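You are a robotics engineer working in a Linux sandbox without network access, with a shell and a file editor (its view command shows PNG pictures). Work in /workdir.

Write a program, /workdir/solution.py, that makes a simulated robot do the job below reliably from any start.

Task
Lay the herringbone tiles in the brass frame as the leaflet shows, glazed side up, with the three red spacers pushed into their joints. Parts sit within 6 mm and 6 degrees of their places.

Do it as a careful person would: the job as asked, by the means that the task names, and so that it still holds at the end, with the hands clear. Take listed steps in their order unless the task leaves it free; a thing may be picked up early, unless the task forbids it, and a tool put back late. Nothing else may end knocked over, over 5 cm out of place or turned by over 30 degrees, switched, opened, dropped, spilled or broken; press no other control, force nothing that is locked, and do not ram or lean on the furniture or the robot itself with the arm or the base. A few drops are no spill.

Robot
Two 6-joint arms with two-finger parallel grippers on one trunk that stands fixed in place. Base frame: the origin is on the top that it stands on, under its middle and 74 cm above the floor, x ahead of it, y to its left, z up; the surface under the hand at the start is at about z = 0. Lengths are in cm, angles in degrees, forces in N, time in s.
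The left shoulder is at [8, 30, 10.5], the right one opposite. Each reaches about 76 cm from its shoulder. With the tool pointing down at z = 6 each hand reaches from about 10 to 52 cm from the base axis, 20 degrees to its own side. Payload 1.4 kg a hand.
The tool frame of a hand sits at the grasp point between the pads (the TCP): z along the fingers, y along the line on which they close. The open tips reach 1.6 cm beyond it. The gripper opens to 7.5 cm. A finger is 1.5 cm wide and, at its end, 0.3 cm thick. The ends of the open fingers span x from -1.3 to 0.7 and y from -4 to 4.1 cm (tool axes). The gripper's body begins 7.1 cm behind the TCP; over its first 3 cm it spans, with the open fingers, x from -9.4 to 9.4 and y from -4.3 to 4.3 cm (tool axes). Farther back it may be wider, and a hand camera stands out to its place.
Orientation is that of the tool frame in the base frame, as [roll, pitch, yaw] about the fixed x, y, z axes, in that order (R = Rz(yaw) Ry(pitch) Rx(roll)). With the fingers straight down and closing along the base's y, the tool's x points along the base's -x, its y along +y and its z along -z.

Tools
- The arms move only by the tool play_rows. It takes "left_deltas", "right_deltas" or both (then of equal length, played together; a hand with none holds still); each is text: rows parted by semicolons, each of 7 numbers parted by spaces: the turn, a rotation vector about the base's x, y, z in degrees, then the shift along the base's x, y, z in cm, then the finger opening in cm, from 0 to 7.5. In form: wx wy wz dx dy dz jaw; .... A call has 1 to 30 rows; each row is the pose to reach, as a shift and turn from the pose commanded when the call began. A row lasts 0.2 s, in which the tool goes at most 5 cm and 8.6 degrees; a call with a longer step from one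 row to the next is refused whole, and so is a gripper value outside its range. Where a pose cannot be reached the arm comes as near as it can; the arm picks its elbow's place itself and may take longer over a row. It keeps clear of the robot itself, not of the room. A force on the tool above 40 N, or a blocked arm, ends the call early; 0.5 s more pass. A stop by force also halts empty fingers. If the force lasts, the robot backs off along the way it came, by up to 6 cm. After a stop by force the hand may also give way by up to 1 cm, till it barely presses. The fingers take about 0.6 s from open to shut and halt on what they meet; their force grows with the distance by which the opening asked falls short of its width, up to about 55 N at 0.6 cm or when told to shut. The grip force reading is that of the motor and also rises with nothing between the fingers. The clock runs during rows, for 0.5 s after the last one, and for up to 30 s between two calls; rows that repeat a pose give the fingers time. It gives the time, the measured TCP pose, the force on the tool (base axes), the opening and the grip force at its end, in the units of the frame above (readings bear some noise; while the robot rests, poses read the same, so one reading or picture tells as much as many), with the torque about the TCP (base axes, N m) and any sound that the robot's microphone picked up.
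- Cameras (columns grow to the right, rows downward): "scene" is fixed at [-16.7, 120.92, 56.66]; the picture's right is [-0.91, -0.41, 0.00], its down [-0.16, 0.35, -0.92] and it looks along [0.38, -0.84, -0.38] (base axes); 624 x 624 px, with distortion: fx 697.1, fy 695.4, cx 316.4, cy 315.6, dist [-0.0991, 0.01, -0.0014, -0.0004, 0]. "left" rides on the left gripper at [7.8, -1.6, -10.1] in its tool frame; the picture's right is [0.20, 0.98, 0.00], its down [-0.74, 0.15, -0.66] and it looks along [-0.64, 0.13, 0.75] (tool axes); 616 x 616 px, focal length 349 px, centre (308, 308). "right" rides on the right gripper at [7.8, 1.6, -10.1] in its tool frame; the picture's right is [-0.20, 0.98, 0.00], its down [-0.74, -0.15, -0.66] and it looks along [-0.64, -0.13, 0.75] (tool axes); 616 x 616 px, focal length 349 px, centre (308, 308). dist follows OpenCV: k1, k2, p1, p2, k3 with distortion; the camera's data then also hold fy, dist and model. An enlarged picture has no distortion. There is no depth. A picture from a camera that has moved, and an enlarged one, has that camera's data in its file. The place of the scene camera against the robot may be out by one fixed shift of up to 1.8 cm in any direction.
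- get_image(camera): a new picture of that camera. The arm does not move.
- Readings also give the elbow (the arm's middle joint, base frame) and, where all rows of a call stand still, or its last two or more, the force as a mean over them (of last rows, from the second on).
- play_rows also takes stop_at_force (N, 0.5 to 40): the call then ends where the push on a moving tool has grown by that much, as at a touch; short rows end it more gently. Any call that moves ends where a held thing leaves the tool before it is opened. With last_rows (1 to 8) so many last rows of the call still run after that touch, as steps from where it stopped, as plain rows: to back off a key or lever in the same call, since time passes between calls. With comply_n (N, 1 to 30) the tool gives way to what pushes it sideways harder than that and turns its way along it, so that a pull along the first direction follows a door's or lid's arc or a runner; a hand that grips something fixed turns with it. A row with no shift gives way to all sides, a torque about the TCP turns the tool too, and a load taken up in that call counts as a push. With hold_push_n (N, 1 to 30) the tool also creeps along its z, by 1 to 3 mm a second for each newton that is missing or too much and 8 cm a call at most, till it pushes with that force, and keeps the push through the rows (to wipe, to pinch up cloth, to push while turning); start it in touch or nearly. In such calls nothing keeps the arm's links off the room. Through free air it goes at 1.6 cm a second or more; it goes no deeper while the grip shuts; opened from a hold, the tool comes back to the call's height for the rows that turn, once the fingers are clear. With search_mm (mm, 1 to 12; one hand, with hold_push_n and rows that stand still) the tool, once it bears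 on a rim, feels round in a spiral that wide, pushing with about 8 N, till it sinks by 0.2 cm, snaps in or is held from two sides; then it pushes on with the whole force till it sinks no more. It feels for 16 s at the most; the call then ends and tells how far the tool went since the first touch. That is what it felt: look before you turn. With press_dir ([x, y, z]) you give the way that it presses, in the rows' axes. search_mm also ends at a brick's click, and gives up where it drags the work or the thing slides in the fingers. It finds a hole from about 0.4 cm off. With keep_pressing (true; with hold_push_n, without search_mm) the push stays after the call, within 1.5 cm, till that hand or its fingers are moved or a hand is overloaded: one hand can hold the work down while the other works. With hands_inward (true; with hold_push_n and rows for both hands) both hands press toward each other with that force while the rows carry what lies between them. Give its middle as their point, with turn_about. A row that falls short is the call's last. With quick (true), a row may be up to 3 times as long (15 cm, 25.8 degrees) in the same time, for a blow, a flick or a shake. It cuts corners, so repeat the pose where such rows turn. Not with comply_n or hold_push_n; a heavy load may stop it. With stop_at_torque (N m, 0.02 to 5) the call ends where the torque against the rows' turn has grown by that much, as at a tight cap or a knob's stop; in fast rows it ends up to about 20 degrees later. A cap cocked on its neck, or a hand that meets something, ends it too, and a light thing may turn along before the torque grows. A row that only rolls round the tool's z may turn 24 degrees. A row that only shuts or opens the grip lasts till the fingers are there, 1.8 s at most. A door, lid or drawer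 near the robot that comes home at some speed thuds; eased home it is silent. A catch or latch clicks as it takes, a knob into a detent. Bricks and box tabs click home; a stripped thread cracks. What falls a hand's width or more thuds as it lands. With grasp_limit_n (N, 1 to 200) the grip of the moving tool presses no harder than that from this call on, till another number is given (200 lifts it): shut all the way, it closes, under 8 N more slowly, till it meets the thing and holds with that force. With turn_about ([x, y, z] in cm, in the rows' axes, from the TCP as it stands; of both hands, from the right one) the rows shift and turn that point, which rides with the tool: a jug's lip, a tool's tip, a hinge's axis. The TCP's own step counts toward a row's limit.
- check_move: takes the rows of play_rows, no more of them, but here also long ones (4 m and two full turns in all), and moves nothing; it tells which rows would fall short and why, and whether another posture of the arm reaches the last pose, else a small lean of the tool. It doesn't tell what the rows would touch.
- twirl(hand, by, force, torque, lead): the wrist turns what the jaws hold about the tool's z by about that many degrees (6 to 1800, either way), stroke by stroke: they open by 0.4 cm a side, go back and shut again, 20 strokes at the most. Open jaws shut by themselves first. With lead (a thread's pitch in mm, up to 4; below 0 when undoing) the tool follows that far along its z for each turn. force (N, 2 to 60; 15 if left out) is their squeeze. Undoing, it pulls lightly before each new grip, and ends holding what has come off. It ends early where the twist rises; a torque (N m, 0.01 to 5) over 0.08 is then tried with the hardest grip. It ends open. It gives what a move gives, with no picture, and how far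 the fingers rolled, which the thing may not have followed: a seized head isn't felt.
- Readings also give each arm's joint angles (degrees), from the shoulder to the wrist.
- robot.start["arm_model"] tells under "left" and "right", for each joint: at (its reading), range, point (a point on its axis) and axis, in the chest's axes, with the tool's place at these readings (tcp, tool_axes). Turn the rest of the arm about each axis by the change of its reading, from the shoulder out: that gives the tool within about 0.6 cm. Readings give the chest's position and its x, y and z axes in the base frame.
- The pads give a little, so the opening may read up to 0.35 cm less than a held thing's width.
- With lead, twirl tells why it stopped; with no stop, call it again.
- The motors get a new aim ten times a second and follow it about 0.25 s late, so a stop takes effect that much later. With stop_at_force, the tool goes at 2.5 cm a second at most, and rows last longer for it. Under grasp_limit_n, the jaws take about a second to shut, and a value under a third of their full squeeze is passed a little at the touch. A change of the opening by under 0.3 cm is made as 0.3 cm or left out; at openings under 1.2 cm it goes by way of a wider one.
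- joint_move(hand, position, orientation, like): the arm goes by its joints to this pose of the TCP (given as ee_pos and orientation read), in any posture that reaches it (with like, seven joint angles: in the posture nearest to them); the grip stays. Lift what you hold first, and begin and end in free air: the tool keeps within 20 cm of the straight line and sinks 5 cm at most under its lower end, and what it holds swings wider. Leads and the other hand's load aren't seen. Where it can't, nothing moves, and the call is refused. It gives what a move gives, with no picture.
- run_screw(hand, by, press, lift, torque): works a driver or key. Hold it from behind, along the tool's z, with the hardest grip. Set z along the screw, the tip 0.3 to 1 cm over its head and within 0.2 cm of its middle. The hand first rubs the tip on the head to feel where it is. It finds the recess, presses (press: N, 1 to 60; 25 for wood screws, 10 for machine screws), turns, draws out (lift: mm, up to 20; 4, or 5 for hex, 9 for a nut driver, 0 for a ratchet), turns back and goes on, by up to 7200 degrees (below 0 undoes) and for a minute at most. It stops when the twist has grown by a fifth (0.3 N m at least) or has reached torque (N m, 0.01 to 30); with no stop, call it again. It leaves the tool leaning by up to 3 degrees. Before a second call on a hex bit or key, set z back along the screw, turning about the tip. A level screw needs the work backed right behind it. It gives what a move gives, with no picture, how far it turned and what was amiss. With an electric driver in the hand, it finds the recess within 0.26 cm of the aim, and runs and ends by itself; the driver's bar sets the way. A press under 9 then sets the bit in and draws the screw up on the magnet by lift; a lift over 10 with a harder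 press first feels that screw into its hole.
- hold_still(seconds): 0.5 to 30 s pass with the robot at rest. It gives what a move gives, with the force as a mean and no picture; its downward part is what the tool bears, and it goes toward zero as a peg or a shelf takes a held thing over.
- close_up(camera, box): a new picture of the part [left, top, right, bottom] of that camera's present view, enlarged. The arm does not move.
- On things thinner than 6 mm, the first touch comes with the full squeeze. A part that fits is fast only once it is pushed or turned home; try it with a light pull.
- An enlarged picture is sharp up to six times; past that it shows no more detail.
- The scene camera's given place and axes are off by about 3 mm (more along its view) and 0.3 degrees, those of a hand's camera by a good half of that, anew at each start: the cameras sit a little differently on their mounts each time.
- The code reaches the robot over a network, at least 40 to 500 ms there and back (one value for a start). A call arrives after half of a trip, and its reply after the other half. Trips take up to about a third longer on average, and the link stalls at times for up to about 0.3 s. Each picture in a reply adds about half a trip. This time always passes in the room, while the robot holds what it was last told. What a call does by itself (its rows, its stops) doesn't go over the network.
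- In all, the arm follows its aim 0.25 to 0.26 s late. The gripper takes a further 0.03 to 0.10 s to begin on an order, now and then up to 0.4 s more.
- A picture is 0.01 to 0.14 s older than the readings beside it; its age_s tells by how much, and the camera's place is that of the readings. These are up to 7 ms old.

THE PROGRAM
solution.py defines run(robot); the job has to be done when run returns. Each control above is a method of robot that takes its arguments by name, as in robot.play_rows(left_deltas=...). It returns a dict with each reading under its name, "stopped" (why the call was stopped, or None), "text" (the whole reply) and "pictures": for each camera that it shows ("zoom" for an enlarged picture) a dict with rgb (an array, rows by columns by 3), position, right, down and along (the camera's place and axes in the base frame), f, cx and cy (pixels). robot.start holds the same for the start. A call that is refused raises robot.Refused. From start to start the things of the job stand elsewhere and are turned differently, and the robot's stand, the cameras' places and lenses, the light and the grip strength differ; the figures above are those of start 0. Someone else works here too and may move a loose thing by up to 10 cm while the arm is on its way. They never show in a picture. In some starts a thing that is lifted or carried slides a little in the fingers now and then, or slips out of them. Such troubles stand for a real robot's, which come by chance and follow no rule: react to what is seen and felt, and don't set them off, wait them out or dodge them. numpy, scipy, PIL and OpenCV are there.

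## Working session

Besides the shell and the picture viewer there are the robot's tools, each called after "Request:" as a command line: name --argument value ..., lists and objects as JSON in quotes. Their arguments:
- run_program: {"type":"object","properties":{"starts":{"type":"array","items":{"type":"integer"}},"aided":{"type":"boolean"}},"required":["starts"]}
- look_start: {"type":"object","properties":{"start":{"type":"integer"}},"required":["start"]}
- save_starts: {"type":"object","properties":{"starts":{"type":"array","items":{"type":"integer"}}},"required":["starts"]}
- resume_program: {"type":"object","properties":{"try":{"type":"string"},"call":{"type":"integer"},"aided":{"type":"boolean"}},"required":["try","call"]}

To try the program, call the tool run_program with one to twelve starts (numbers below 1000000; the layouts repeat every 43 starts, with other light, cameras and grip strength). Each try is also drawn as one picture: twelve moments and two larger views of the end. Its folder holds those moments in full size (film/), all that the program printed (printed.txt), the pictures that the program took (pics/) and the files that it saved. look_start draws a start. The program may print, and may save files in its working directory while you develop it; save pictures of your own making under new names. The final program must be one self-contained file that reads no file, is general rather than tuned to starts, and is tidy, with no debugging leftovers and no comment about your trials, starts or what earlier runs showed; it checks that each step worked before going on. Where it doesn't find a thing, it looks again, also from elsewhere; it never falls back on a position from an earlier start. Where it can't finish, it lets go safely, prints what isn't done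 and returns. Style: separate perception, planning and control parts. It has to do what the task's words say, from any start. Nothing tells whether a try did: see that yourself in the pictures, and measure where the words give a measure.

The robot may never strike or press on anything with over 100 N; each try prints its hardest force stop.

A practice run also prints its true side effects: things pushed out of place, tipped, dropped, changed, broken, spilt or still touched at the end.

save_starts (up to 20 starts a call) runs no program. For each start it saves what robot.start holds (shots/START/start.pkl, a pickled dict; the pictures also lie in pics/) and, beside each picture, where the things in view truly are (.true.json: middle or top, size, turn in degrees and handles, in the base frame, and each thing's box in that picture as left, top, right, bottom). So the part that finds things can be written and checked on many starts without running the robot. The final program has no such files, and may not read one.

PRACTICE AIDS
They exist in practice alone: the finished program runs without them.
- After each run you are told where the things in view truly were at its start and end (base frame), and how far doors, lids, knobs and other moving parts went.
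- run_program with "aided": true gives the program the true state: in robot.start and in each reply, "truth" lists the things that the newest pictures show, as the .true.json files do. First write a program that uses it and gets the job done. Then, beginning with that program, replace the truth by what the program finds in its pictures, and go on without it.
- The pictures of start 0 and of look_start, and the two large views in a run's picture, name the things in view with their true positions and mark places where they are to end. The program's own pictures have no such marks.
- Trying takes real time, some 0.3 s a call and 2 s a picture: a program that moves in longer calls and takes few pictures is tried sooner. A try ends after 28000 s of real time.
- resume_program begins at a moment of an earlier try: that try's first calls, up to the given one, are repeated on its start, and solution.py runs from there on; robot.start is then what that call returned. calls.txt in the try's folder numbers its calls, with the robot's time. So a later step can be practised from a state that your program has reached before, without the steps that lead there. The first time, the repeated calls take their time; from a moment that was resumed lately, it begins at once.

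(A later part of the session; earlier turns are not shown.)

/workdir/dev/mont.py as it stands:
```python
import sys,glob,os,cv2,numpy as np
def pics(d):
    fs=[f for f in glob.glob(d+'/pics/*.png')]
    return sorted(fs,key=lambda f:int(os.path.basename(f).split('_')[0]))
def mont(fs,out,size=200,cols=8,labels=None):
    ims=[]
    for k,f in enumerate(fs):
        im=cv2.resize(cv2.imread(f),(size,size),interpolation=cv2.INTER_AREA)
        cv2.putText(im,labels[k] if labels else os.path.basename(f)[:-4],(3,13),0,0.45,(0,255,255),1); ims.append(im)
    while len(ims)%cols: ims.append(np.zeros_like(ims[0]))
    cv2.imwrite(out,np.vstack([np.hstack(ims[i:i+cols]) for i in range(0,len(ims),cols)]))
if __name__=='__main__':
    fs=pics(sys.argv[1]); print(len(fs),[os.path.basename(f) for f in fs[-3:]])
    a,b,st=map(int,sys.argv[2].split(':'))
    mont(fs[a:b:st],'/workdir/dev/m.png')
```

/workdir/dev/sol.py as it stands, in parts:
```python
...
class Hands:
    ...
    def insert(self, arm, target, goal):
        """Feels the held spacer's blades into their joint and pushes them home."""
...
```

View /workdir/dev/m.png

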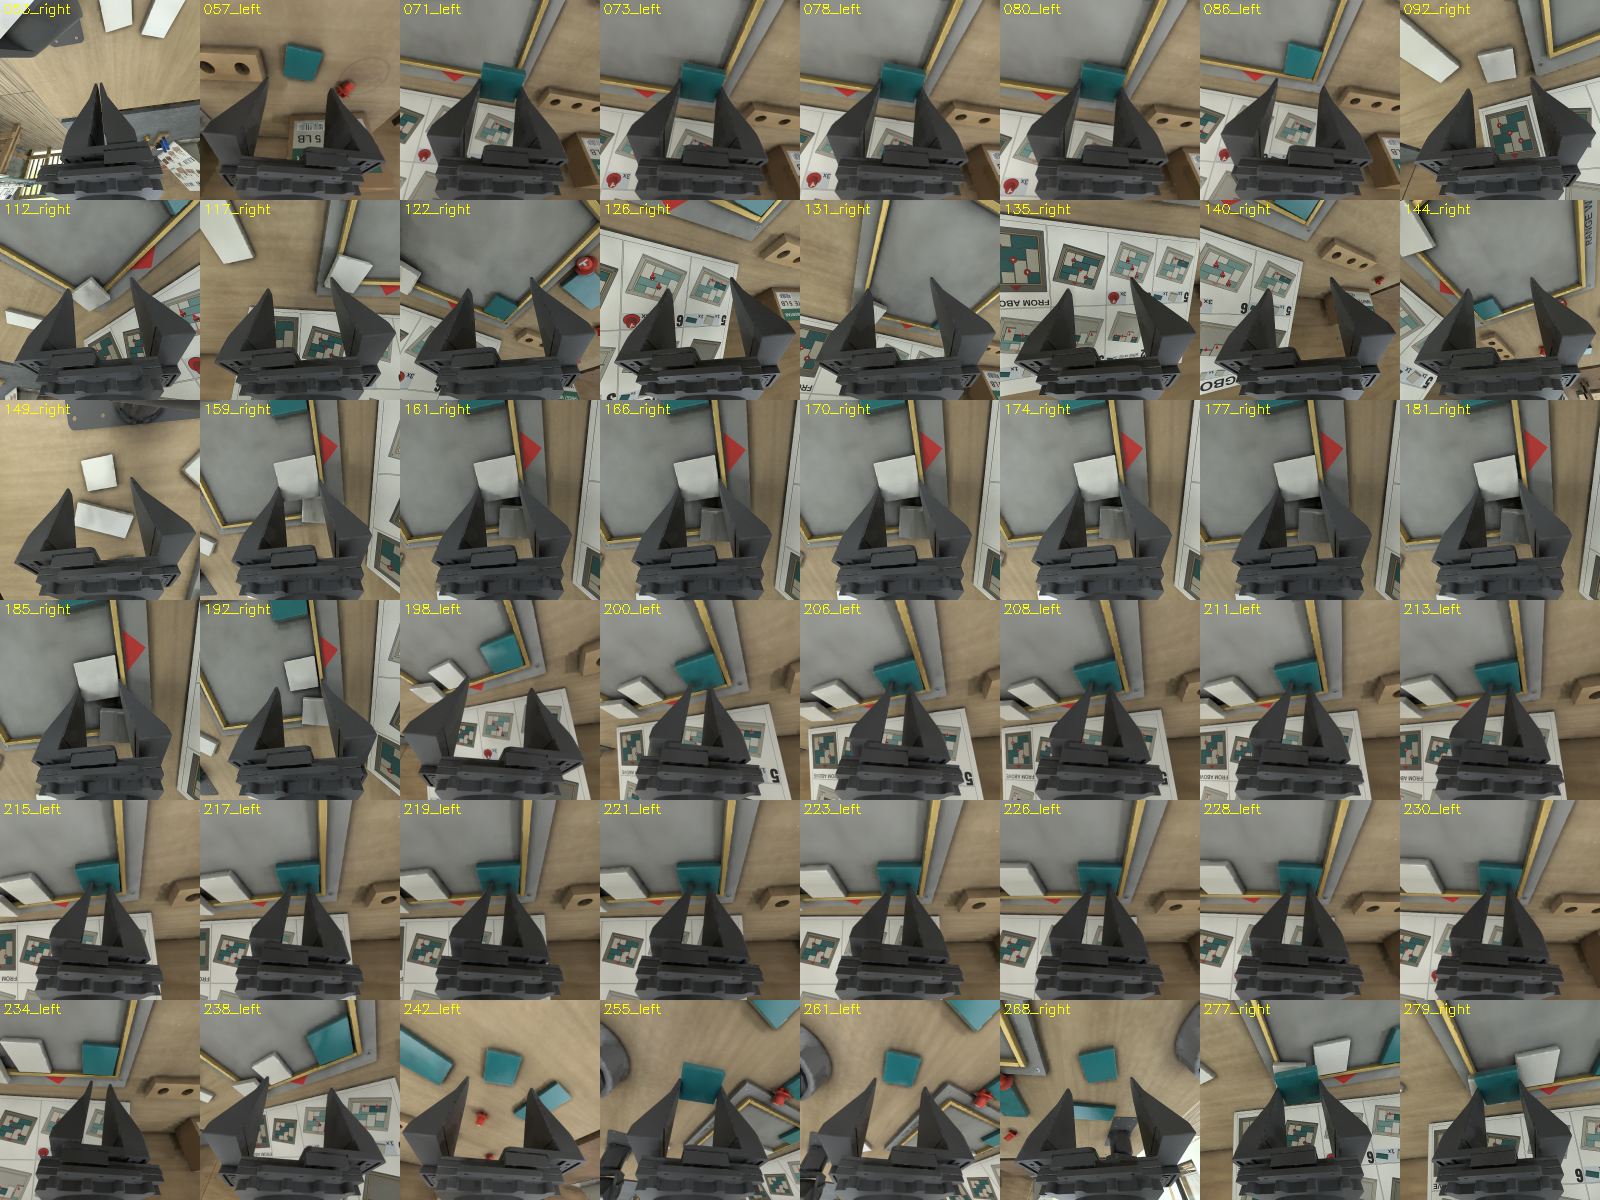

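```bash
cd /workdir; python - <<'E'
import sys; sys.path.insert(0,'dev')
from mont import *
d='runs/035_start16016/pics/'
mont([d+n+'.png' for n in ['112_right','117_right','192_right','198_left','277_right','279_right']],'dev/m.png',size=520,cols=3)
E
cat runs/035_start16016/pics/112_right.json; cat src/p5_world.py
```

```text
{"position": [37.74, -3.95, 17.31], "right": [0.7709, 0.6367, -0.019], "down": [0.4867, -0.5693, 0.6626], "along": [0.4111, -0.5201, -0.7486], "f": 348.6, "cx": 308.0, "cy": 308.0, "age_s": 0.024}
# ======================================================================================
# Perception: the map of the table
# ======================================================================================

View = namedtuple("View", "picture tool camera")
ARROW_CORNERS = np.vstack([grid([10.6], [-2.9, 2.9], [BOARD_TOP]), grid([13.0], [-1.0, 1.0], [BOARD_TOP])])
TABLE_CELLS = grid(np.arange(-9, 67, 3.0), np.arange(-75, 76, 3.0), [1.0])
TABLE_CELLS = TABLE_CELLS[norm(np.abs(TABLE_CELLS[:, :2]) - shoulder("left")[:2]) < 64]

# The bench, from the frame's middle; the wall behind it, and other people's work on either side.
BENCH = Box(Pose([-1, 0, 0]), (42, 60, 50))
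SURROUNDINGS = [Box(Pose([52, 0, 30]), (10, 100, 30))] + [Box(Pose([0, y, 20]), (60, 10, 20)) for y in (-89, 89)]


class World:
    """Everything that the pictures have shown so far."""
    SAME_TILE = 22.0

    def __init__(self):
        self.belief = Belief()
        self.frame = None
        self.fixtures, self.spacers, self.decoys = [], [], []
        self.surveyed = False
        self.unseen = np.ones(len(TABLE_CELLS), bool)
        self.lost_at = None
        self.failures, self.guard_stops = [], 0

    @property
    def tiles(self):
        return [body for body in self.belief.bodies if isinstance(body, Tile)]

    @property
    def things(self):
        return self.tiles + self.spacers

    def obstacles(self, without=()):
        things = [thing for thing in self.belief.bodies + self.spacers if thing not in without]
        around = [Box(box.pose.shifted(self.middle), box.half) for box in SURROUNDINGS]
        return self.fixtures + around + [box for thing in things for box in thing.boxes()]

    @property
    def middle(self):
        return self.frame.pose.p if self.frame else np.array([35.0, 0.0, 0.0])

    @property
    def bench(self):
        return Box(BENCH.pose.shifted(self.middle), BENCH.half)

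    @property
    def floor(self):
        """The low fixed things on which a part may lie."""
        boxes = self.fixtures + (self.frame.boxes() if self.frame else [])
        return [box for box in boxes if box.corners[:, 2].max() < 4]

    @property
    def board(self):
        return self.frame.boxes()[-1:] if self.frame else []

    def ground(self, point):
        """The height of whatever a spacer would stand on at a place."""
        return heights(self.floor + [box for tile in self.tiles for box in tile.boxes()], point)

    def take_off(self, thing):
        """Takes a thing off the map; what it may have hidden counts as not yet seen."""
        self.unseen |= norm((TABLE_CELLS - thing.middle)[:, :2]) < 5
        if thing in self.spacers:
            self.spacers.remove(thing)
        elif thing in self.tiles:
            self.belief.remove(thing)

    def lose(self, thing, point):
        """Notes that a thing is no longer where it was, but likely near a point."""
        self.take_off(thing)
        self.lost_at = point
        self.unseen |= norm(TABLE_CELLS[:, :2] - point[:2]) < 15

    def put_on(self, thing, doubt=(0.5, 5.0)):
        """Enters a thing that has been let go at its pose, give or take a shift and a turn.

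        It may have pushed its neighbours a little.
        """
        for neighbour in self.tiles:
            self.belief.loosen(neighbour, spread(0.05, 0.5, 0, 0) * (norm(neighbour.pose.p - thing.pose.p) < 11))
        if isinstance(thing, Spacer):
            self.spacers.append(thing)
            return
        thing.pose = flat_pose(*thing.pose.p[:2], TILE_THICK + heights(self.board, thing.pose.p), thing.pose.yaw)
        thing.settled = False
        self.belief.add(thing, spread(*doubt))

    def disturb(self, thing, doubt=(0.5, 5.0)):
        """Notes that a thing has been touched."""
        if thing in self.spacers:
            thing.measured = False
        elif thing in self.tiles:
            self.take_off(thing)
            self.put_on(thing, doubt)

    def survey(self, pictures):
        """Builds the map from pictures of the whole table; tells whether the frame is in it."""
        self.belief, self.frame, self.fixtures, self.spacers = Belief(), None, [], []
        for picture in pictures:
            self.digest(picture)
        if not self.find_large_things([self.predict(picture) for picture in pictures]):
            return False
        self.belief = Belief(self.belief.calibration)
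        self.belief.add(self.frame, spread(2.0, 3.0))
        for picture in pictures + pictures:
            self.digest(picture)
        self.find_large_things([self.predict(picture) for picture in pictures])
        for tile in self.tiles:
            self.belief.loosen(tile, spread(0.1, 1.0, 0, 0))
        self.surveyed = True
        return True

    def find_large_things(self, views):
        if self.frame is None:
            pose, score = find_large_thing(views, FRAME_LOOK, [])
            if score < 0.35:
                return False
            self.frame = Frame(towards_arrow(views, pose))
        known = (self.frame.boxes(margin=0.3)
                 + [box for tile in self.tiles if tile.sightings > 1 for box in tile.boxes()])
        self.fixtures = []
        for look, boxes, least in ((LEAFLET_LOOK, LEAFLET_BOXES, 0.4), (CARTON_LOOK, CARTON_BOXES, 0.4),
                                   (RACK_LOOK, RACK_BOXES, 0.18)):
            pose, score = find_large_thing(views, look, known + self.fixtures,
                                           self.frame.pose.p if look is RACK_LOOK else None)
            if score > least:
                self.fixtures += [Box(pose @ box.pose, box.half) for box in boxes]
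        return True

    def predict(self, picture):
        return view_of(picture, self.belief.calibration[picture.side].true_pose(picture.q))

    def digest(self, picture, held=None):
        """Brings the map up to date with a picture; gives its view and the things seen in it."""
        guess = self.predict(picture)
        carried = held.boxes(guess.tool @ held.pose, 0.15) if held else []
        blockers = self.fixtures + carried
        bodies = self.belief.bodies
        near = [body for body, doubt in zip(bodies, self.belief.doubts(picture.side, picture.q, bodies))
                if (doubt < 1.3 or body is self.frame) and in_sight(guess, body)]
        steps, fitted, pinned, result = self.fit(guess, [body for body in near if body.settled], {}, blockers)
        view = view_of(picture, guess.tool.nudged(steps.get(None, np.zeros(6))))
        fresh = [tile for tile in near if not tile.settled and self.bring_to_rest(view, tile, fitted, blockers)]
        astray = [tile for tile in near
                  if tile not in fitted + fresh + [self.frame] and not stays(view, tile, blockers)]
        wanted = too_few([tile for tile in self.tiles if tile not in astray] + [held])
        new = self.discover(view, fitted + fresh, steps, blockers, wanted)
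        if fresh + new:
            steps, fitted, pinned, result = self.fit(guess, fitted + fresh + new, steps, blockers)
        view = view_of(picture, guess.tool.nudged(steps.get(None, np.zeros(6))))
        before = self.frame.pose if self.frame else None
        if result:
            self.belief.absorb(*result)
        for tile in new:
            if tile not in fitted:
                self.belief.remove(tile)
        twins = self.merge_twins(fitted, [tile for tile in new if tile in fitted])
        fitted, seen = ([twins.get(body, body) for body in group] for group in (fitted, pinned))
        for body in seen:
            body.sightings, body.misses, body.settled = body.sightings + 1, 0, True
        self.forget_missing(view, [body for body in near if body not in fitted], fitted, blockers)
        if self.frame:
            self.note_coverage(view, blockers)
            self.drift(self.frame.pose @ before.inverse)
            seen += self.note_spacers(view, held.boxes(view.tool @ held.pose, 0.4) if held else [])
        return view, seen

    def note_coverage(self, view, blockers):
        around = TABLE_CELLS[:, None] + grid([-3.5, 0, 3.5], [-3.5, 0, 3.5], [0])
        pixels, depth = view.camera.project(around)
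        shown = (sample(view.picture.clear.astype(np.uint8), pixels, 0) * (depth > 2)).all(1)
        for box in blockers:
            shown &= ~box.hides(view.camera.pose.p, TABLE_CELLS + UP)
        self.unseen &= ~(shown & plain_view(view.camera, TABLE_CELLS))

    def drift(self, move):
        """Keeps the things outside the filter in their places relative to the frame."""
        for thing in self.fixtures + self.spacers:
            thing.pose = move @ thing.pose

    def fit(self, view, bodies, steps, blockers):
        """Fits bodies to a picture.

        Gives their steps, those that it agrees with, those that it pins down and the filter's update.
        """
        picture = view.picture
        while bodies:
            link, covariance = self.belief.relate(picture.side, picture.q, bodies)
            start = np.concatenate([steps.get(part, np.zeros(6)) for part in [None] + bodies])
            fit = fit_edges(picture, view.tool, bodies, covariance, start, REACHES, picture.clear, blockers)
            found = dict(zip([None] + bodies, fit.step.reshape(-1, 6)))
            camera = picture.camera(view.tool.nudged(found[None]))
            verdicts = {body: body.judge(support, picture, camera, body.pose.nudged(found[body]), blockers)
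                        for body, support in zip(bodies, fit.support)}
            if all(verdict.agrees for verdict in verdicts.values()):
                pinned = [body for body in bodies if verdicts[body].pinned]
                return found, bodies, pinned, (link, covariance, fit.step, fit.covariance)
            bodies = [body for body in bodies if verdicts[body].agrees]
        return {}, [], [], None

    def bring_to_rest(self, view, tile, seen, blockers):
        """Sets a new or touched tile to the way that it lies in a view; tells whether there is one."""
        twins = [old for old in self.tiles if old not in seen and old.like(tile)
                 and norm((old.pose.p - tile.pose.p)[:2]) < 2]
        supports = [box for other in self.tiles if other not in twins for box in other.boxes()]
        pose = find_rest(view, tile, self.board, supports + self.floor[:-1], blockers,
                         not any(old.slot for old in twins if old is not tile))
        if pose is not None:
            tile.pose = pose
            self.belief.loosen(tile, spread(0.2, 1.0, 0.3, 3.0) * (pose.tilt > 1))
        return pose is not None

    def discover(self, view, seen, steps, blockers, wanted):
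        """Adds the tiles that seem to lie where the picture has colour that nothing explains."""
        picture, camera, colours = view.picture, view.camera, view.picture.colours
        explained = [box for body in seen if body is not self.frame
                     for box in body.boxes(body.pose.nudged(steps.get(body, np.zeros(6))), 0.1)]
        unknown = covered(view, explained + blockers) | ~picture.clear | grow(colours["red"], 2)
        board = covered(view, self.frame.boxes(margin=0.2) if self.frame else [])
        masks = {"teal": colours["teal"], "white": np.where(board, colours["bright"], colours["white"])}

        def face_level(pixel):
            return TILE_THICK + heights(self.board, camera.on_level(pixel, LAID_TOP))

        new = []
        for colour, mask in masks.items():
            for tile in find_tiles(camera, colour, mask, unknown, face_level, wanted if self.surveyed else []):
                raised = tile.pose.p[2] > TILE_THICK + 0.1
                if self.bench.distance(tile.pose.p) > 0:
                    continue
                if not plain_view(camera, tile.pose.p) and any(
                        old.sightings > 1 and not old.like(tile) and overlap(old, tile) for old in self.tiles):
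                    continue
                if raised or wood_around(picture, camera, tile, unknown | board) > (0.3 if self.frame else 0.75):
                    self.belief.add(tile, spread(8.0, 30.0))
                    if not self.surveyed or (self.bring_to_rest(view, tile, seen + new, blockers) and not any(
                            old.slot and not old.like(tile) and overlap(tile, old) for old in self.tiles)):
                        new.append(tile)
                    else:
                        self.belief.remove(tile)
        return new

    def merge_twins(self, seen, new):
        """Joins newly found tiles with the known ones that they are; gives the known one for each."""
        twins = {}
        while True:
            pairs = [(self.belief.surprise(old, tile), old, tile) for tile in new if tile not in twins
                     for old in self.tiles if old.like(tile) and old not in [*seen, *twins.values()]]
            surprise, old, tile = min(pairs, key=lambda pair: pair[0], default=(np.inf, None, None))
            if surprise > self.SAME_TILE:
                return twins
            self.belief.merge(old, tile)
            twins[tile] = old

    def forget_missing(self, view, unseen, seen, blockers):
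        """Drops tiles from the map whose place the pictures show to be bare, or taken by another."""
        others = blockers + [box for body in seen for box in body.boxes()]
        for tile in [body for body in unseen if body is not self.frame and plain_view(view.camera, body.pose.p)]:
            shown, share = colour_share(view.picture, view.camera, tile, tile.pose, tile.colour, others)
            if shown > 0.5 and share < 0.4:
                bare = colour_share(view.picture, view.camera, tile, tile.pose, "wood", others)[1] > 0.5
                tile.misses += 3 if bare else 1
            if tile.misses >= 3:
                self.lose(tile, tile.pose.p)
        for tile in [tile for tile in self.tiles if tile not in seen]:
            if any(overlap(tile, other) or (tile.like(other) and norm(tile.pose.p - other.pose.p) < 1.0)
                   for other in seen if other is not self.frame):
                self.belief.remove(tile)

    def arrow(self, view):
        mask = np.zeros(view.picture.raw.shape[:2], np.uint8)
        fill_hull(mask, view.camera, self.frame.pose.apply(ARROW_CORNERS))
        return grow(mask, 2)

    def note_spacers(self, view, carried):
        """Follows the red blobs that have a spacer's size; gives the spacers that show."""
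        picture, camera = view.picture, view.camera
        unknown = ~picture.clear | covered(view, carried) | self.arrow(view)
        seen = []
        for blob in blobs(picture.colours["red"] & ~unknown, 14):
            centre = blob.mean(0)
            middle = camera.on_level(centre, 1.5 + self.ground(camera.on_level(centre, 2.6)))
            distance, depth = norm(middle - camera.pose.p), camera.project(middle)[1]
            area = len(blob) * depth ** 3 / distance / camera.f ** 2
            if not (1.5 < area < 11 and self.bench.distance(middle) < 0 and camera.elevation(middle) > 13):
                continue
            if any(box.hides(camera.pose.p, middle) for box in self.fixtures) or any(
                    norm(decoy - middle) < 2.5 for decoy in self.decoys):
                continue
            misses = {spacer: norm(np.cross(spacer.middle - camera.pose.p, camera.rays(centre)))
                      for spacer in self.spacers if spacer not in seen and norm(spacer.middle - middle) < 5}
            spacer = min(misses, key=misses.get, default=None)
            if spacer is None or misses[spacer] > 1.9:
                spacer = Spacer(Pose(middle - Spacer.MIDDLE))
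                self.spacers.append(spacer)
            spacer.sighted(middle, min(area, 5.0) ** 2 / distance ** 4)
            seen.append(spacer)
        for spacer in [spacer for spacer in self.spacers if spacer not in seen]:
            if self.shows_empty(view, spacer.middle, unknown):
                self.lose(spacer, spacer.middle)
        return seen

    def shows_empty(self, view, middle, unknown):
        """Whether a place is in plain view with nothing red about it."""
        points = middle + grid(*[[-0.9, 0, 0.9]] * 3)
        pixels, depth = view.camera.project(points)
        return (depth.min() > 2 and depth.max() < 50 and view.camera.elevation(middle) > 20
                and sample((~unknown).astype(np.uint8), pixels, 0).all()
                and not any(box.hides(view.camera.pose.p, middle + UP * 0.5) for box in self.fixtures)
                and sample(view.picture.colours["red"].astype(np.uint8), pixels, 0).mean() < 0.1)

    def measure_spacer(self, spacer, view):
        """Finds a resting spacer's full pose in an enlarged view; tells whether it is one."""
        unknown = ~view.picture.clear | self.arrow(view)
        foot = spacer.middle + grid([-1.4, 0, 1.4], [-1.4, 0, 1.4], [-0.8])
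        loose = [box for tile in self.tiles if not tile.slot for box in tile.boxes(margin=0.15)]
        screens = [box for box in loose + self.fixtures if box.hides(view.camera.pose.p, foot).any()]
        screened = unknown | (covered(view, screens) & ~view.picture.colours["red"])
        for hidden in [unknown] + [screened] * bool(screens):
            sight = SpacerSight(view.picture, view.camera, spacer.middle, hidden)
            if not sight.shown:
                break
            cost, pose = sight.refine(spacer.pose, 10) if spacer.turn_known else (np.inf, None)
            if cost > Spacer.GOOD_FIT:
                cost, pose = sight.search()
            if cost < Spacer.FAIR_FIT and -0.8 < pose.apply(spacer.hull)[:, 2].min() < 3.2:
                spacer.pose, spacer.measured, spacer.turn_known = pose, True, len(sight.mark) > 10
                return True
        return False


def view_of(picture, tool):
    return View(picture, tool, picture.camera(tool))


def covered(view, boxes):
    """The part of a view that some boxes take up."""
    mask = np.zeros(view.picture.raw.shape[:2], np.uint8)
    for box in boxes:
        fill_hull(mask, view.camera, box.corners)
    return mask > 0


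def red_at(view, point):
    pixels, depth = view.camera.project(point + grid([-0.6, 0, 0.6], [-0.6, 0, 0.6], [0]))
    return (sample(view.picture.colours["red"].astype(np.uint8), pixels, 0) * (depth > 2)).mean()


def towards_arrow(views, pose):
    """The one of the square frame's four turns whose x axis runs to its red arrow.

    A spacer can look like the arrow, so it takes a bare far side and a clear case to choose another.
    """
    turns = sorted((pose @ Pose(R=about_z(yaw)) for yaw in (0.0, 90.0, -90.0, 180.0)), key=lambda turn: -turn.R[0, 0])
    reds = [sum(red_at(view, turn.apply(ARROW)) for view in views) for turn in turns]
    return turns[np.argmax(reds) if reds[0] < 0.1 and max(reds) > 3 else 0]


def plain_view(camera, point):
    """Whether a place is seen near and steeply enough that glare doesn't change its colour."""
    return (camera.elevation(point) > 27) & (norm(point - camera.pose.p) < 50)


def stays(view, tile, blockers):
    """Whether a tile whose edges don't show may be taken to lie where it lay."""
    shown, share = colour_share(view.picture, view.camera, tile, tile.pose, tile.colour, blockers)
    return tile.settled and (shown < 0.3 or (bool(tile.slot) and share > 0.85))


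def too_few(things):
    """The kinds of parts of which there are too few among some things."""
    parts = [str(Tile(slot.colour, slot.long, None)) for slot in SLOTS] + ["spacer"] * len(JUNCTIONS)
    return sorted(Counter(parts) - Counter(map(str, things)))


def overlap(tile, other):
    return (other.boxes()[0].distance(tile.pose.apply(tile.face() - UP * TILE_THICK / 2)) < -0.3).any()


def in_sight(view, body):
    pixels, depth = view.camera.project(body.pose.apply(body.edges().points[::4]))
    inside = (depth > 2) & (pixels > 0).all(1) & (pixels < len(view.picture.raw)).all(1)
    return inside.sum() > 3 and view.camera.elevation(body.pose.p) > 14 and norm(body.pose.p - view.camera.pose.p) < 75


def wood_around(picture, camera, tile, unknown):
    """The share of bare table among what shows around a tile."""
    border = tile.edges()
    pixels = camera.project(tile.pose.apply(border.points + 1.6 * border.outward - UP * TILE_THICK))[0]
    shown = sample((~unknown).astype(np.uint8), pixels, 0) > 0
    return sample(picture.colours["wood"].astype(np.uint8), pixels[shown], 0).mean() if shown.any() else 0.0


def measure_held_tile(picture, tile):
    """Finds how a tile sits between the fingers; its pose is in the tool's axes."""
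    covariance = np.diag(np.r_[[1e-3] * 6, 0.6, 0.08, 0.3, 1.5, 6.0, 1.5] ** 2)
    starts = np.vstack([[[0, 0, 0], [0.4, -0.15, -9], [-0.4, 0.15, 9]],
                        grid([0, -1, 1], [0, 0.5], [-10, 10, -22, 22, 0])])
    best_share, best_step = 0.65, None
    for k, ((x, z, pitch), reaches) in enumerate(itertools.product(starts, ((0.19, 0.19, 0.1), (0.6, 0.3, 0.16, 0.1)))):
        fit = fit_edges(picture, Pose(), [tile], covariance, np.r_[np.zeros(6), x, 0, z, 0, pitch, 0], reaches, True)
        moved = norm(fit.step[6:9]) > 0.2 or abs(fit.step[10]) > 3
        faint_sides = (fit.support[0].sides < 4).sum()
        share = fit.support[0].share * (faint_sides + moved < 2) - 0.055 * moved - 0.09 * faint_sides
        if share > best_share:
            best_share, best_step = share, fit.step[6:]
        if best_share > (0.88 if k < 5 else 0.74):
            break
    if best_step is not None:
        tile.pose = tile.pose.nudged(best_step)
    return best_step is not None


def measure_held_spacer(picture, spacer):
    """Finds how a spacer sits between the fingers, from an enlarged picture."""
    sight = SpacerSight(picture, picture.camera(Pose()), spacer.middle, picture.fingers)
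    if not sight.shown:
        return False
    cost, pose = sight.refine(spacer.pose, 10, sure=(0.25, 10.0)) if spacer.turn_known else (np.inf, None)
    if cost > Spacer.GOOD_FIT:
        cost, pose = min((cost, pose), sight.search(), key=lambda rated: rated[0])
    if cost > Spacer.FAIR_FIT:
        return False
    spacer.pose, spacer.measured, spacer.turn_known = pose, True, len(sight.mark) > 10
    return True
```

View /workdir/dev/m.png

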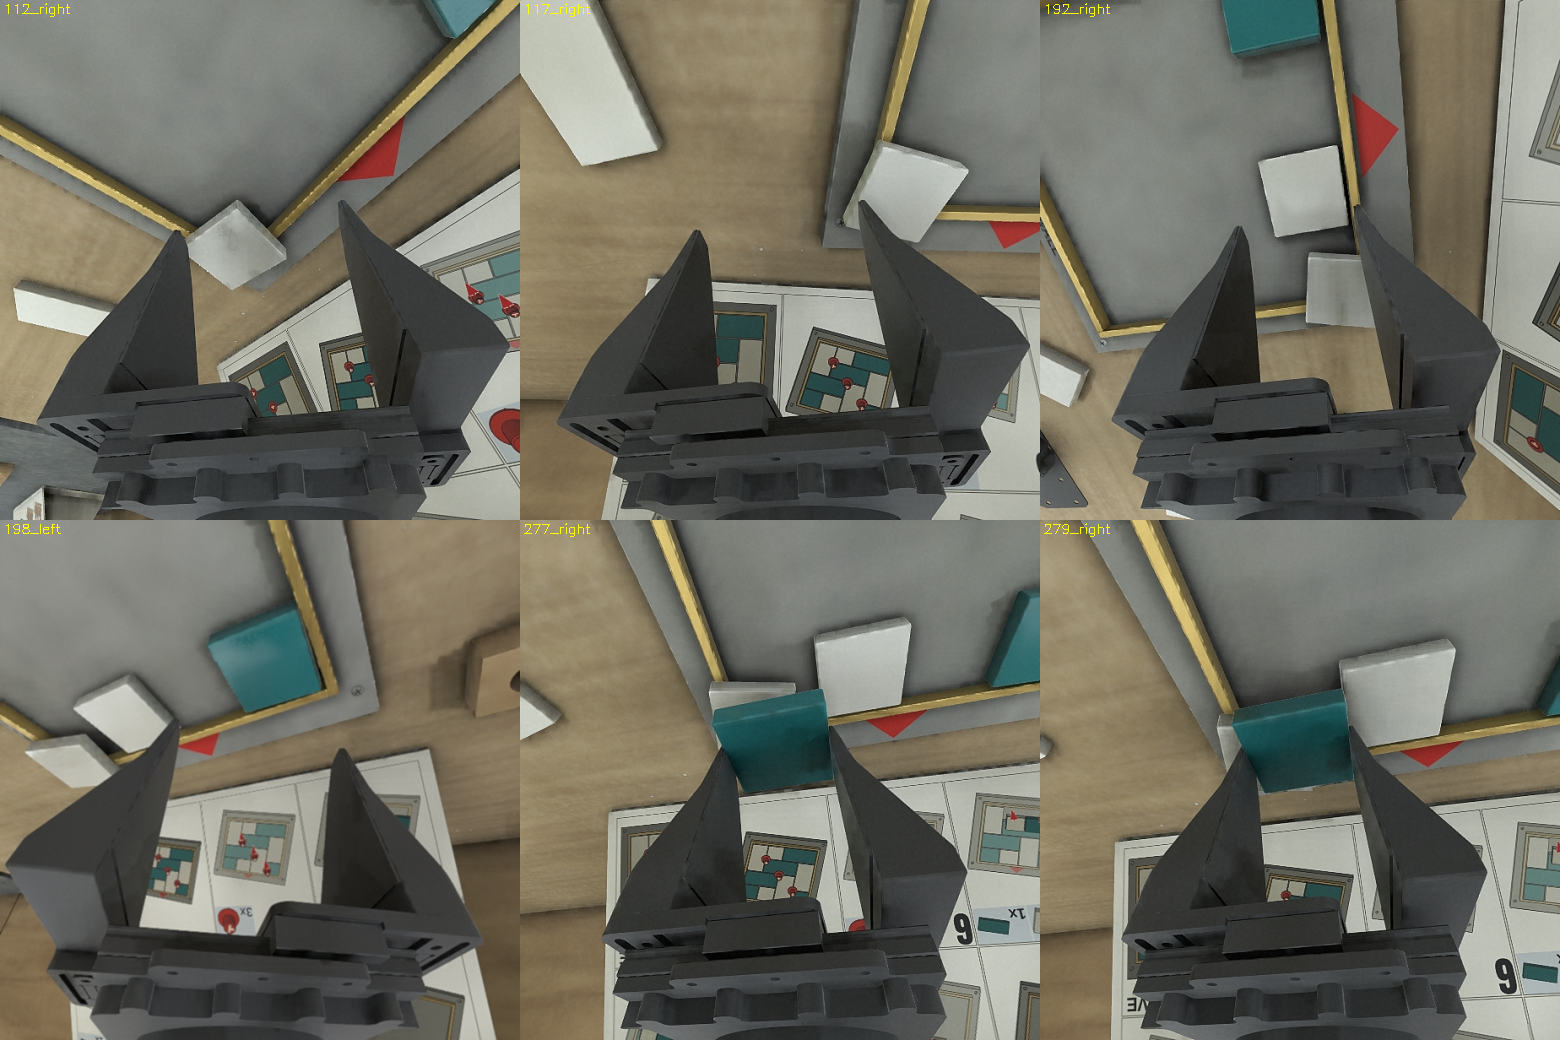

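```bash
cd /workdir; echo "Job.MOST_STEPS = 14" > dev/x21.py; dev/build.sh dev dev/x21.py; cat src/p3_shapes.py | sed -n 150,520p
```

```text
        hidden = sample((~self.unknown).astype(np.uint8), self.camera.project(top)[0][None], 0)[0] == 0
        wrong = facing < 0 if len(self.mark) else facing > 25 and not hidden
        return 0.3 * bare + 0.1 * wrong

    def search(self):
        """The best pose from starts in all attitudes."""
        middle = self.camera.pose.p + self.camera.rays(self.centre) * self.camera.f / self.scale
        turns = [about_z(way) @ about_y(tilt) for tilt, count in ((0, 1), (35, 6), (70, 8), (108, 12), (150, 4))
                 for way in np.linspace(0, 360, count, endpoint=False)]
        rough = sorted((self.refine(Pose(middle - turn @ Spacer.MIDDLE, turn), 5, use_mark=False) for turn in turns),
                       key=lambda rated: rated[0])
        distinct = []
        for _, pose in rough:
            if len(distinct) < 3 and all(angle_between(pose.R[:, 2], other.R[:, 2]) > 15 for other in distinct):
                distinct.append(pose)
        turned = [self.refine(pose @ Pose(R=about_z(yaw)), 7) for pose in distinct for yaw in np.arange(0.0, 360, 45)]
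        return self.refine(min(turned, key=lambda rated: rated[0])[1], 10)


# ======================================================================================
# Perception: large things, found in all the survey's pictures at once
# ======================================================================================

Patch = namedtuple("Patch", "feature z x y weight")
FRAME_LOOK = [Patch("brass", 2.0, (-half, half), (-half, half), weight)
              for half, weight in ((12.4, -1), (11.1, 3), (10.1, -3), (8.8, 1))]
RACK_LOOK = [Patch("light", 1.9, (-2.25, 2.25), (-7.5, 7.5), 1)] + [
    Patch("light", 1.9, (-0.8, 0.8), (y - 0.8, y + 0.8), -8.8) for y in (-5, 0, 5)]
LEAFLET_LOOK = [Patch("print", 0, (0, 2), (-24, 24), -1), Patch("print", 0, (0, 2), (-21, 21), 2),
                Patch("print", 0, (-2, 0), (-21, 21), -1), Patch("print", 9, (4.2, 6.2), (-25, 25), -1),
                Patch("print", 9, (4.2, 6.2), (-21, 21), 2)]
CARTON_LOOK = [Patch("green", 8.1, (0, 3), (-7.6, 7.6), 1), Patch("green", 8.1, (-3, 0), (-7.6, 7.6), -1),
               Patch("grey", 1.7, (0, 2), (-10, 10), -1), Patch("grey", 1.7, (0, 2), (-7.6, 7.6), 2),
               Patch("grey", 1.7, (-2, 0), (-7.6, 7.6), -1)]
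RACK_BOXES = [Box(Pose([0, 0, 0.95]), (2.3, 7.55, 0.95))]
LEAFLET_BOXES = [Box(Pose(R=about_y(30.0)) @ Pose([0.5, 0, 15.3]), (0.6, 21.3, 15.5)),
                 Box(Pose([14.0, 0, 7.0]), (5.5, 21.3, 7.0))]
CARTON_BOXES = [Box(Pose([5.5, 0, 7.0]), (5.8, 8.8, 7.2))]
CHART_CELL, CHART_X, CHART_Y = 0.3, np.arange(-4, 80, 0.3), np.arange(-84, 84, 0.3)


def feature_image(picture, feature):
    colours = picture.colours
    if feature == "light":
        light = np.clip(picture.tones[2] - picture.level, -0.7, 0.15)
        return np.where(colours["red"], -0.7, np.where(colours["wood"] | (light < -0.6), light, -0.15)) / 0.7
    if feature == "print":
        return (colours["grey"] | colours["green"] | colours["red"]) * 2.0 - 1
    return colours[feature] * 2.0 - 1


def chart(views, feature, z, known):
    """A feature as it shows on a level, averaged over the views; known boxes are left out."""
    cells = grid(CHART_X, CHART_Y, [z])
    total, weights = np.zeros(len(cells)), np.zeros(len(cells))
    for view in views:
        picture, _, camera = view
        shown = (picture.clear & ~covered(view, known)).astype(np.uint8)
        pixels, depth = camera.project(cells)
        seen = np.flatnonzero((depth > 2) & (pixels > 0).all(1) & (pixels < len(shown)).all(1))
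        weight = sample(shown, pixels[seen], 0) * (30 / norm(cells[seen] - camera.pose.p)) ** 3
        total[seen] += weight * sample(feature_image(picture, feature).astype(np.float32), pixels[seen])
        weights[seen] += weight
    return (total / (weights + 0.01)).reshape(len(CHART_X), -1).astype(np.float32)


def find_large_thing(views, look, known, near=None):
    """The pose on the table at which a look fits best, facing the robot, and how well, up to 1."""
    charts = {key: chart(views, *key, known) for key in {patch[:2] for patch in look}}
    reach = int(max(np.hypot(np.abs(patch.x).max(), np.abs(patch.y).max()) for patch in look) / CHART_CELL) + 1
    offsets = grid(*[np.arange(-reach, reach + 1) * CHART_CELL] * 2, [0])
    places = grid(CHART_X, CHART_Y, [0])
    allowed = True if near is None else norm(places - near) < 45

    def rate(yaw):
        x, y, _ = (offsets @ about_z(yaw)).T
        score, most = 0, 0
        for key, values in charts.items():
            kernel = sum(patch.weight * np.clip(np.minimum(x - patch.x[0], patch.x[1] - x) / CHART_CELL + 0.5, 0, 1)
                         * np.clip(np.minimum(y - patch.y[0], patch.y[1] - y) / CHART_CELL + 0.5, 0, 1)
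                         for patch in look if patch[:2] == key).reshape(2 * reach + 1, -1).astype(np.float32)
            score = score + cv2.filter2D(values, -1, kernel, borderType=cv2.BORDER_CONSTANT).ravel()
            most += np.abs(kernel).sum()
        score = np.where(allowed, score / most, -1)
        return score.max(), yaw, places[score.argmax()]

    best = max(map(rate, np.arange(-44.0, 45, 4)), key=lambda rated: rated[0])
    for turn in (2, 1):
        best = max([best, rate(best[1] - turn), rate(best[1] + turn)], key=lambda rated: rated[0])
    return flat_pose(*best[2], best[1]), best[0]
```

Request:
run_program --starts '[16016]' --aided true

```text
start 16016: the program ran to its end; ended at 704 s after 403 calls; force stops 0; side effects: none; picture: runs/036_start16016/film.png
truly, at the start (base frame, cm): long teal tile middle [31.3, 14.6, 0.6], turned 86.0 degrees; long teal tile middle [15.1, 17.6, 0.6], turned -5.0 degrees; long teal tile middle [27.3, 36.5, 0.6], turned -4.0 degrees; square teal tile middle [48.7, 33.8, 0.6], turned 170.0 degrees; square teal tile middle [25.8, 25.8, 0.6], turned 115.0 degrees; long white tile middle [38.2, -31.2, 0.6], turned -167.0 degrees; long white tile middle [24.0, -36.0, 0.6], turned 72.0 degrees; square white tile middle [45.0, -22.6, 0.6], turned 78.0 degrees; red tile spacer middle [28.8, 8.6, 1.7], turned -6.0 degrees; red tile spacer middle [52.8, 41.5, 1.2], turned -113.0 degrees; red tile spacer middle [37.0, 29.1, 1.2], turned 94.0 degrees; thinset carton middle [67.0, 41.0, 7.0], turned -82.0 degrees; leaflet middle [63.7, -10.7, 13.3], turned -93.0 degrees
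truly, at the end (base frame, cm): long teal tile middle [31.3, 14.7, 0.6], turned 85.0 degrees; long teal tile middle [37.5, -10.0, 1.8], turned -90.0 degrees; long teal tile middle [32.5, -5.2, 1.8], turned -88.0 degrees; square teal tile middle [42.7, -12.6, 1.8], turned -90.0 degrees; square teal tile middle [42.6, 2.7, 1.8], turned 90.0 degrees; long white tile middle [29.9, -12.7, 1.8], turned -1.0 degrees; long white tile middle [40.1, -2.4, 1.8], turned -179.0 degrees; long white tile middle [35.0, 2.4, 1.8], turned 0.0 degrees; square white tile middle [15.8, -35.9, 0.6], turned 7.0 degrees; square white tile middle [42.7, -7.5, 1.8], turned 90.0 degrees; red tile spacer middle [29.2, 39.7, 1.2], turned 103.0 degrees; red tile spacer middle [52.8, 41.5, 1.2], turned -113.0 degrees; red tile spacer middle [37.0, 29.1, 1.2], turned 94.0 degrees
Not done: the teal tile at row 3.5, column 1.0; the white tile at row 3.5, column 2.5; the spacer at row 1, column 1; the spacer at row 2, column 2; the spacer at row 3, column 3. Last trouble: the square teal tile doesn't show where it was.
calls 403 pictures 98 cpu 61 setbacks 1 nudges 0
```

```bash
cd /workdir; grep -E "STEP|SETBACK|plan|PLACED|STAGED|search" runs/036_start16016/notes.txt | cut -c1-170; grep -n "def find_tiles" -B60 -A75 src/p4_belief.py src/p3_shapes.py src/p2_pictures.py | cut -d- -f3- | cut -c1-130 | head -220
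```

```text
[0 p0] STEP 0
[42 p20] STEP 1
[45 p21] SETBACK the square teal tile doesn't show where it was
[46 p21] STEP 2
[50 p22] search [39.86 36.43  1.  ] left 255
[50 p22] STEP 3
[54 p23] plan square teal tile [25.1  26.14  1.1 ] 0 left 8.0 6.4 0.17 True [42.33  3.07  3.06] 0.5
[80 p29] PLACED square teal tile [-0.04  0.11  0.    0.04 -0.1  -0.21]
[80 p29] STEP 4
[85 p30] plan square white tile [ 45.   -22.26   1.1 ] 0 right 8.0 6.4 0.21 True [42.45 -7.12  2.43] 0.2
[126 p38] PLACED square white tile [ 0.12  0.06  0.01  0.03 -0.12 -0.2 ]
[126 p38] STEP 5
[131 p39] plan square teal tile [41.01 37.48  1.1 ] 0 left 0.0 6.4 0.04 False [12.    0.    1.15] 4.9
[150 p41] STAGED square teal tile [11.99  0.11  1.1 ] 0.0
[150 p41] STEP 6
[156 p42] plan square teal tile [12.    0.07  1.1 ] 0 right -10.0 6.4 0.88 True [ 42.49 -12.2    3.07] 0.9
[196 p51] PLACED square teal tile [ 0.06  0.01  0.    0.04 -0.1   0.02]
[196 p51] STEP 7
[200 p52] plan long white tile [ 38.3  -30.86   1.09] 0 right 8.0 6.4 0.17 True [39.82 -2.06  3.18] 0.3
[220 p56] PLACED long white tile [-0.02  0.06  0.01  0.03 -0.11  1.15]
[220 p56] STEP 8
[225 p57] plan long teal tile [14.46 17.8   1.1 ] 0 left 24.0 6.4 2.73 True [37.41 -9.75  3.31] 2.7
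[253 p63] PLACED long teal tile [ 0.13  0.04  0.01 -0.12 -0.01 -0.53]
[253 p63] STEP 9
[260 p64] plan long white tile [ 24.1  -35.88   1.09] 0 right 8.0 6.4 0.18 True [34.62  2.97  3.18] 0.4
[298 p73] PLACED long white tile [-0.06 -0.24  0.01 -0.02 -0.14  0.17]
[298 p73] STEP 10
[303 p74] plan long teal tile [26.44 36.9   1.1 ] 0 left 8.0 6.4 0.18 True [32.17 -4.82  3.3 ] 0.2
[334 p81] PLACED long teal tile [-0.14  0.03  0.   -0.14  0.03  1.72]
[334 p81] STEP 11
[340 p82] plan long white tile [ 13.85 -18.5    1.1 ] 0 right 0.0 6.4 5.14 True [ 29.71 -12.43   3.26] 5.1
[372 p89] PLACED long white tile [-0.02 -0.07  0.   -0.01 -0.15 -0.91]
[372 p89] STEP 12
[377 p91] STEP 13
[384 p93] plan spacer [28.38  9.42  1.22] 60 left 68 3.4 3.42 False [28.   40.    0.84] 9.9
[400 p97] STAGED spacer [28.05 40.03  0.84] 32.0
    pixels, depth = camera.project(points)
    seen = (depth > 2) & (sample((picture.clear & ~picture.colours["red"]).astype(np.uint8), pixels, 0) > 0)
    for box in blockers:
        seen &= ~box.hides(camera.pose.p, points)
    if not seen.any():
        return 0.0, 0.0
    return seen.mean(), sample(picture.colours[colour].astype(np.uint8), pixels[seen], 0).mean()


def rest_pose(tile, pose, supports):
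    """How a tile comes to lie on the table and some boxes when it is lowered at a pose's place."""
    x, y = tile.half[:2] - 0.1
    points = grid(np.linspace(-x, x, 26 if tile.long else 13), np.linspace(-y, y, 13), [0])
    base = flat_pose(*pose.apply(-UP * TILE_THICK)[:2], 0, pose.yaw)
    plane = linprog(UP, -(points + UP), -heights(supports, base.apply(points)), bounds=(None, None)).x
    slope = rotation(np.degrees(np.arctan([plane[1], -plane[0], 0])))
    return base @ Pose(UP * plane[2], slope) @ Pose(UP * TILE_THICK)


def fit_resting(view, tile, pose, freedom, blockers):
    """Fits a tile from a start pose; gives the share of its edges that show, or 0, and its pose."""
    trial = copy(tile)
    trial.pose = pose
    fit = fit_edges(view.picture, view.tool, [trial], np.diag(np.r_[Belief.WOBBLE, freedom]), np.zeros(12),
                    REACHES, view.picture.clear, blockers)
    pose, camera = pose.nudged(fit.step[6:]), view.picture.camera(view.tool.nudged(fit.step[:6]))
    return fit.support[0].share * tile.judge(fit.support[0], view.picture, camera, pose, blockers).pinned, pose


def find_rest(view, tile, floor, supports, blockers, unexplained):
    """The pose, flat on the floor or leaning on supports, that a picture bears out best, or None.

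    With unexplained set, the tile may also lie on something that is not known.
    """
    centre, tight = view.camera.project(tile.pose.p)[0], spread(1.0, 8.0, 0.05, 0.5)

    def at_level(level):
        return flat_pose(*view.camera.on_level(centre, level), tile.pose.yaw)

    level, blockers = TILE_THICK + heights(floor, tile.pose.p), blockers + supports
    share, flat = fit_resting(view, tile, at_level(level), spread(1.0, 8.0), blockers)
    sunk = min((box.distance(flat.apply(tile.face(0.4) - UP * 0.6)).min() for box in supports + floor), default=1)
    options, starts = [(share + 0.1 * (share > 0) - 0.25 * (sunk < 0), flat)], [flat]
    for shift in grid([0, -0.7, 0.7], [0, -0.7, 0.7], [0]) if options[0][0] < 0.98 else []:
        pose = rest_pose(tile, at_level(level + 0.4).shifted(shift), floor + supports)
        if all(norm(pose.step_to(start)[2:5] * [8, 1, 1]) > 3.5 for start in starts):
            starts.append(pose)
            share, pose = fit_resting(view, tile, Pose(at_level(pose.p[2]).p, pose.R), tight, blockers)
            rest = rest_pose(tile, pose, floor + supports)
            if norm(rest.step_to(flat)[2:5] * [8, 1, 1]) > 3.5:
                options += [(share, pose), fit_resting(view, tile, rest, spread(1.0, 8.0, 0.1, 1.5), blockers)]
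    share, pose = max(options, key=lambda option: option[0])
    if share < 0.6 and unexplained:
        tilts = [rotation([x, y, 0]) for x, y in ((0, 0), (15, 0), (-15, 0), (0, 15), (0, -15))]
        share, pose = max((fit_resting(view, tile, at_level(level + 0.9) @ Pose(R=tilt), spread(1.0, 8.0, 0.7, 9.0),
                                       blockers) for tilt in tilts), key=lambda option: option[0])
        share *= share > 0.75 and -0.3 < pose.apply(tile.hull)[:, 2].min() - level + TILE_THICK < 1.4
    return pose if share > 0.5 else None


src/p2_pictures.py:492:def find_tiles(camera, colour, mask, unknown, face_level, wanted):
    """Rough poses of flat tiles that explain a colour mask; face_level gives their height by pixel.

    In the frame, where neighbours can look like one tile, only the wanted kinds are sought.
    """
    scale, found = 5.0, []
    evidence = np.where(unknown, 0, np.where(mask, 1.0, -1.0)).astype(np.float32)
    for blob in blobs(mask & ~unknown, 120):
        top = face_level(np.median(blob, axis=0))
        places = camera.on_level(blob[::max(1, len(blob) // 400)], top)
        low, high = places.min(0), places.max(0)
        middle = np.median(places, axis=0)
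        shapes = [long for long in (True, False) if top < TILE_THICK + 0.1 or str(Tile(colour, long, None)) in wanted]
        if not shapes or (high - low).max() > 34 or camera.elevation(middle) < 17 or norm(high - low) < 3.5:
            continue
        shape = ((high - low)[:2] * scale + 16 * scale).astype(int)
        origin = low - [8, 8, 0]
        cells = origin + grid(np.arange(shape[0]), np.arange(shape[1]), [0]) / scale
        pixels, depth = camera.project(cells)
        patch = (sample(evidence, pixels) * (depth > 1)).reshape(shape).astype(np.float32)
        reach = (np.abs(cells - (low + high) / 2) < (high - low) / 2 + 0.5).all(1).reshape(shape)
        sweep = (camera.pose.p - middle)[:2] * TILE_THICK / (camera.pose.p[2] - top + TILE_THICK)
        for _ in range(4):
            best = best_tile_shape(patch, reach, sweep, scale, shapes)
            if best is None:
                break
            long, yaw, cell = best
            found.append(Tile(colour, long, flat_pose(*(origin[:2] + cell / scale), top, yaw)))
    return found


def tile_outline(long, yaw, sweep, scale, margin):
    """A tile's face and the sides that show, as seen in the plane of the face."""
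    half = np.array([TILE_LENGTH if long else TILE_WIDTH, TILE_WIDTH]) / 2 + margin
    corners = grid([-1, 1], [-1, 1]) * half @ about_z(yaw)[:2, :2].T
    corners = (np.vstack([corners, corners + sweep]) * scale + 45)[:, ::-1]
    image = np.zeros((91, 91), np.uint8)
    cv2.fillConvexPoly(image, cv2.convexHull((corners * 16).astype(np.int32)), 255, cv2.LINE_AA, 4)
    return image.astype(np.float32) / 255


def best_tile_shape(patch, reach, sweep, scale, shapes):
    """The tile that best covers the patch's evidence; it is struck from the patch."""
    if (patch[reach] > 0).sum() < 11 * scale ** 2:
        return None

    def rate(long, yaw):
        inside = tile_outline(long, yaw, sweep, scale, -0.1)
        kernel = 1.4 * inside - 0.4 * tile_outline(long, yaw, sweep, scale, 0.6)
        score = np.where(reach, cv2.filter2D(patch, -1, kernel, borderType=cv2.BORDER_CONSTANT), -1e9)
        return score.max(), long, yaw, np.array(np.unravel_index(score.argmax(), score.shape))

    best = max((rate(long, yaw) for long in shapes for yaw in np.arange(0.0, 180 if long else 90, 15)),
               key=lambda rated: rated[0])
    for turn in (6, 3):
        best = max([best, rate(best[1], best[2] - turn), rate(best[1], best[2] + turn)], key=lambda rated: rated[0])
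    _, long, yaw, (i, j) = best
    cover = np.zeros(np.array(patch.shape) + 90, np.float32)
    cover[i:i + 91, j:j + 91] = tile_outline(long, yaw, sweep, scale, -0.1)
    cover = cover[45:-45, 45:-45] > 0.5
    hits, misses = (patch[cover] > 0.3).mean(), (patch[cover] < -0.3).mean()
    patch[grow(cover, 1)] = -0.2
    return (long, yaw, np.array([i, j])) if hits > 0.45 and misses < 0.3 * hits else None
```

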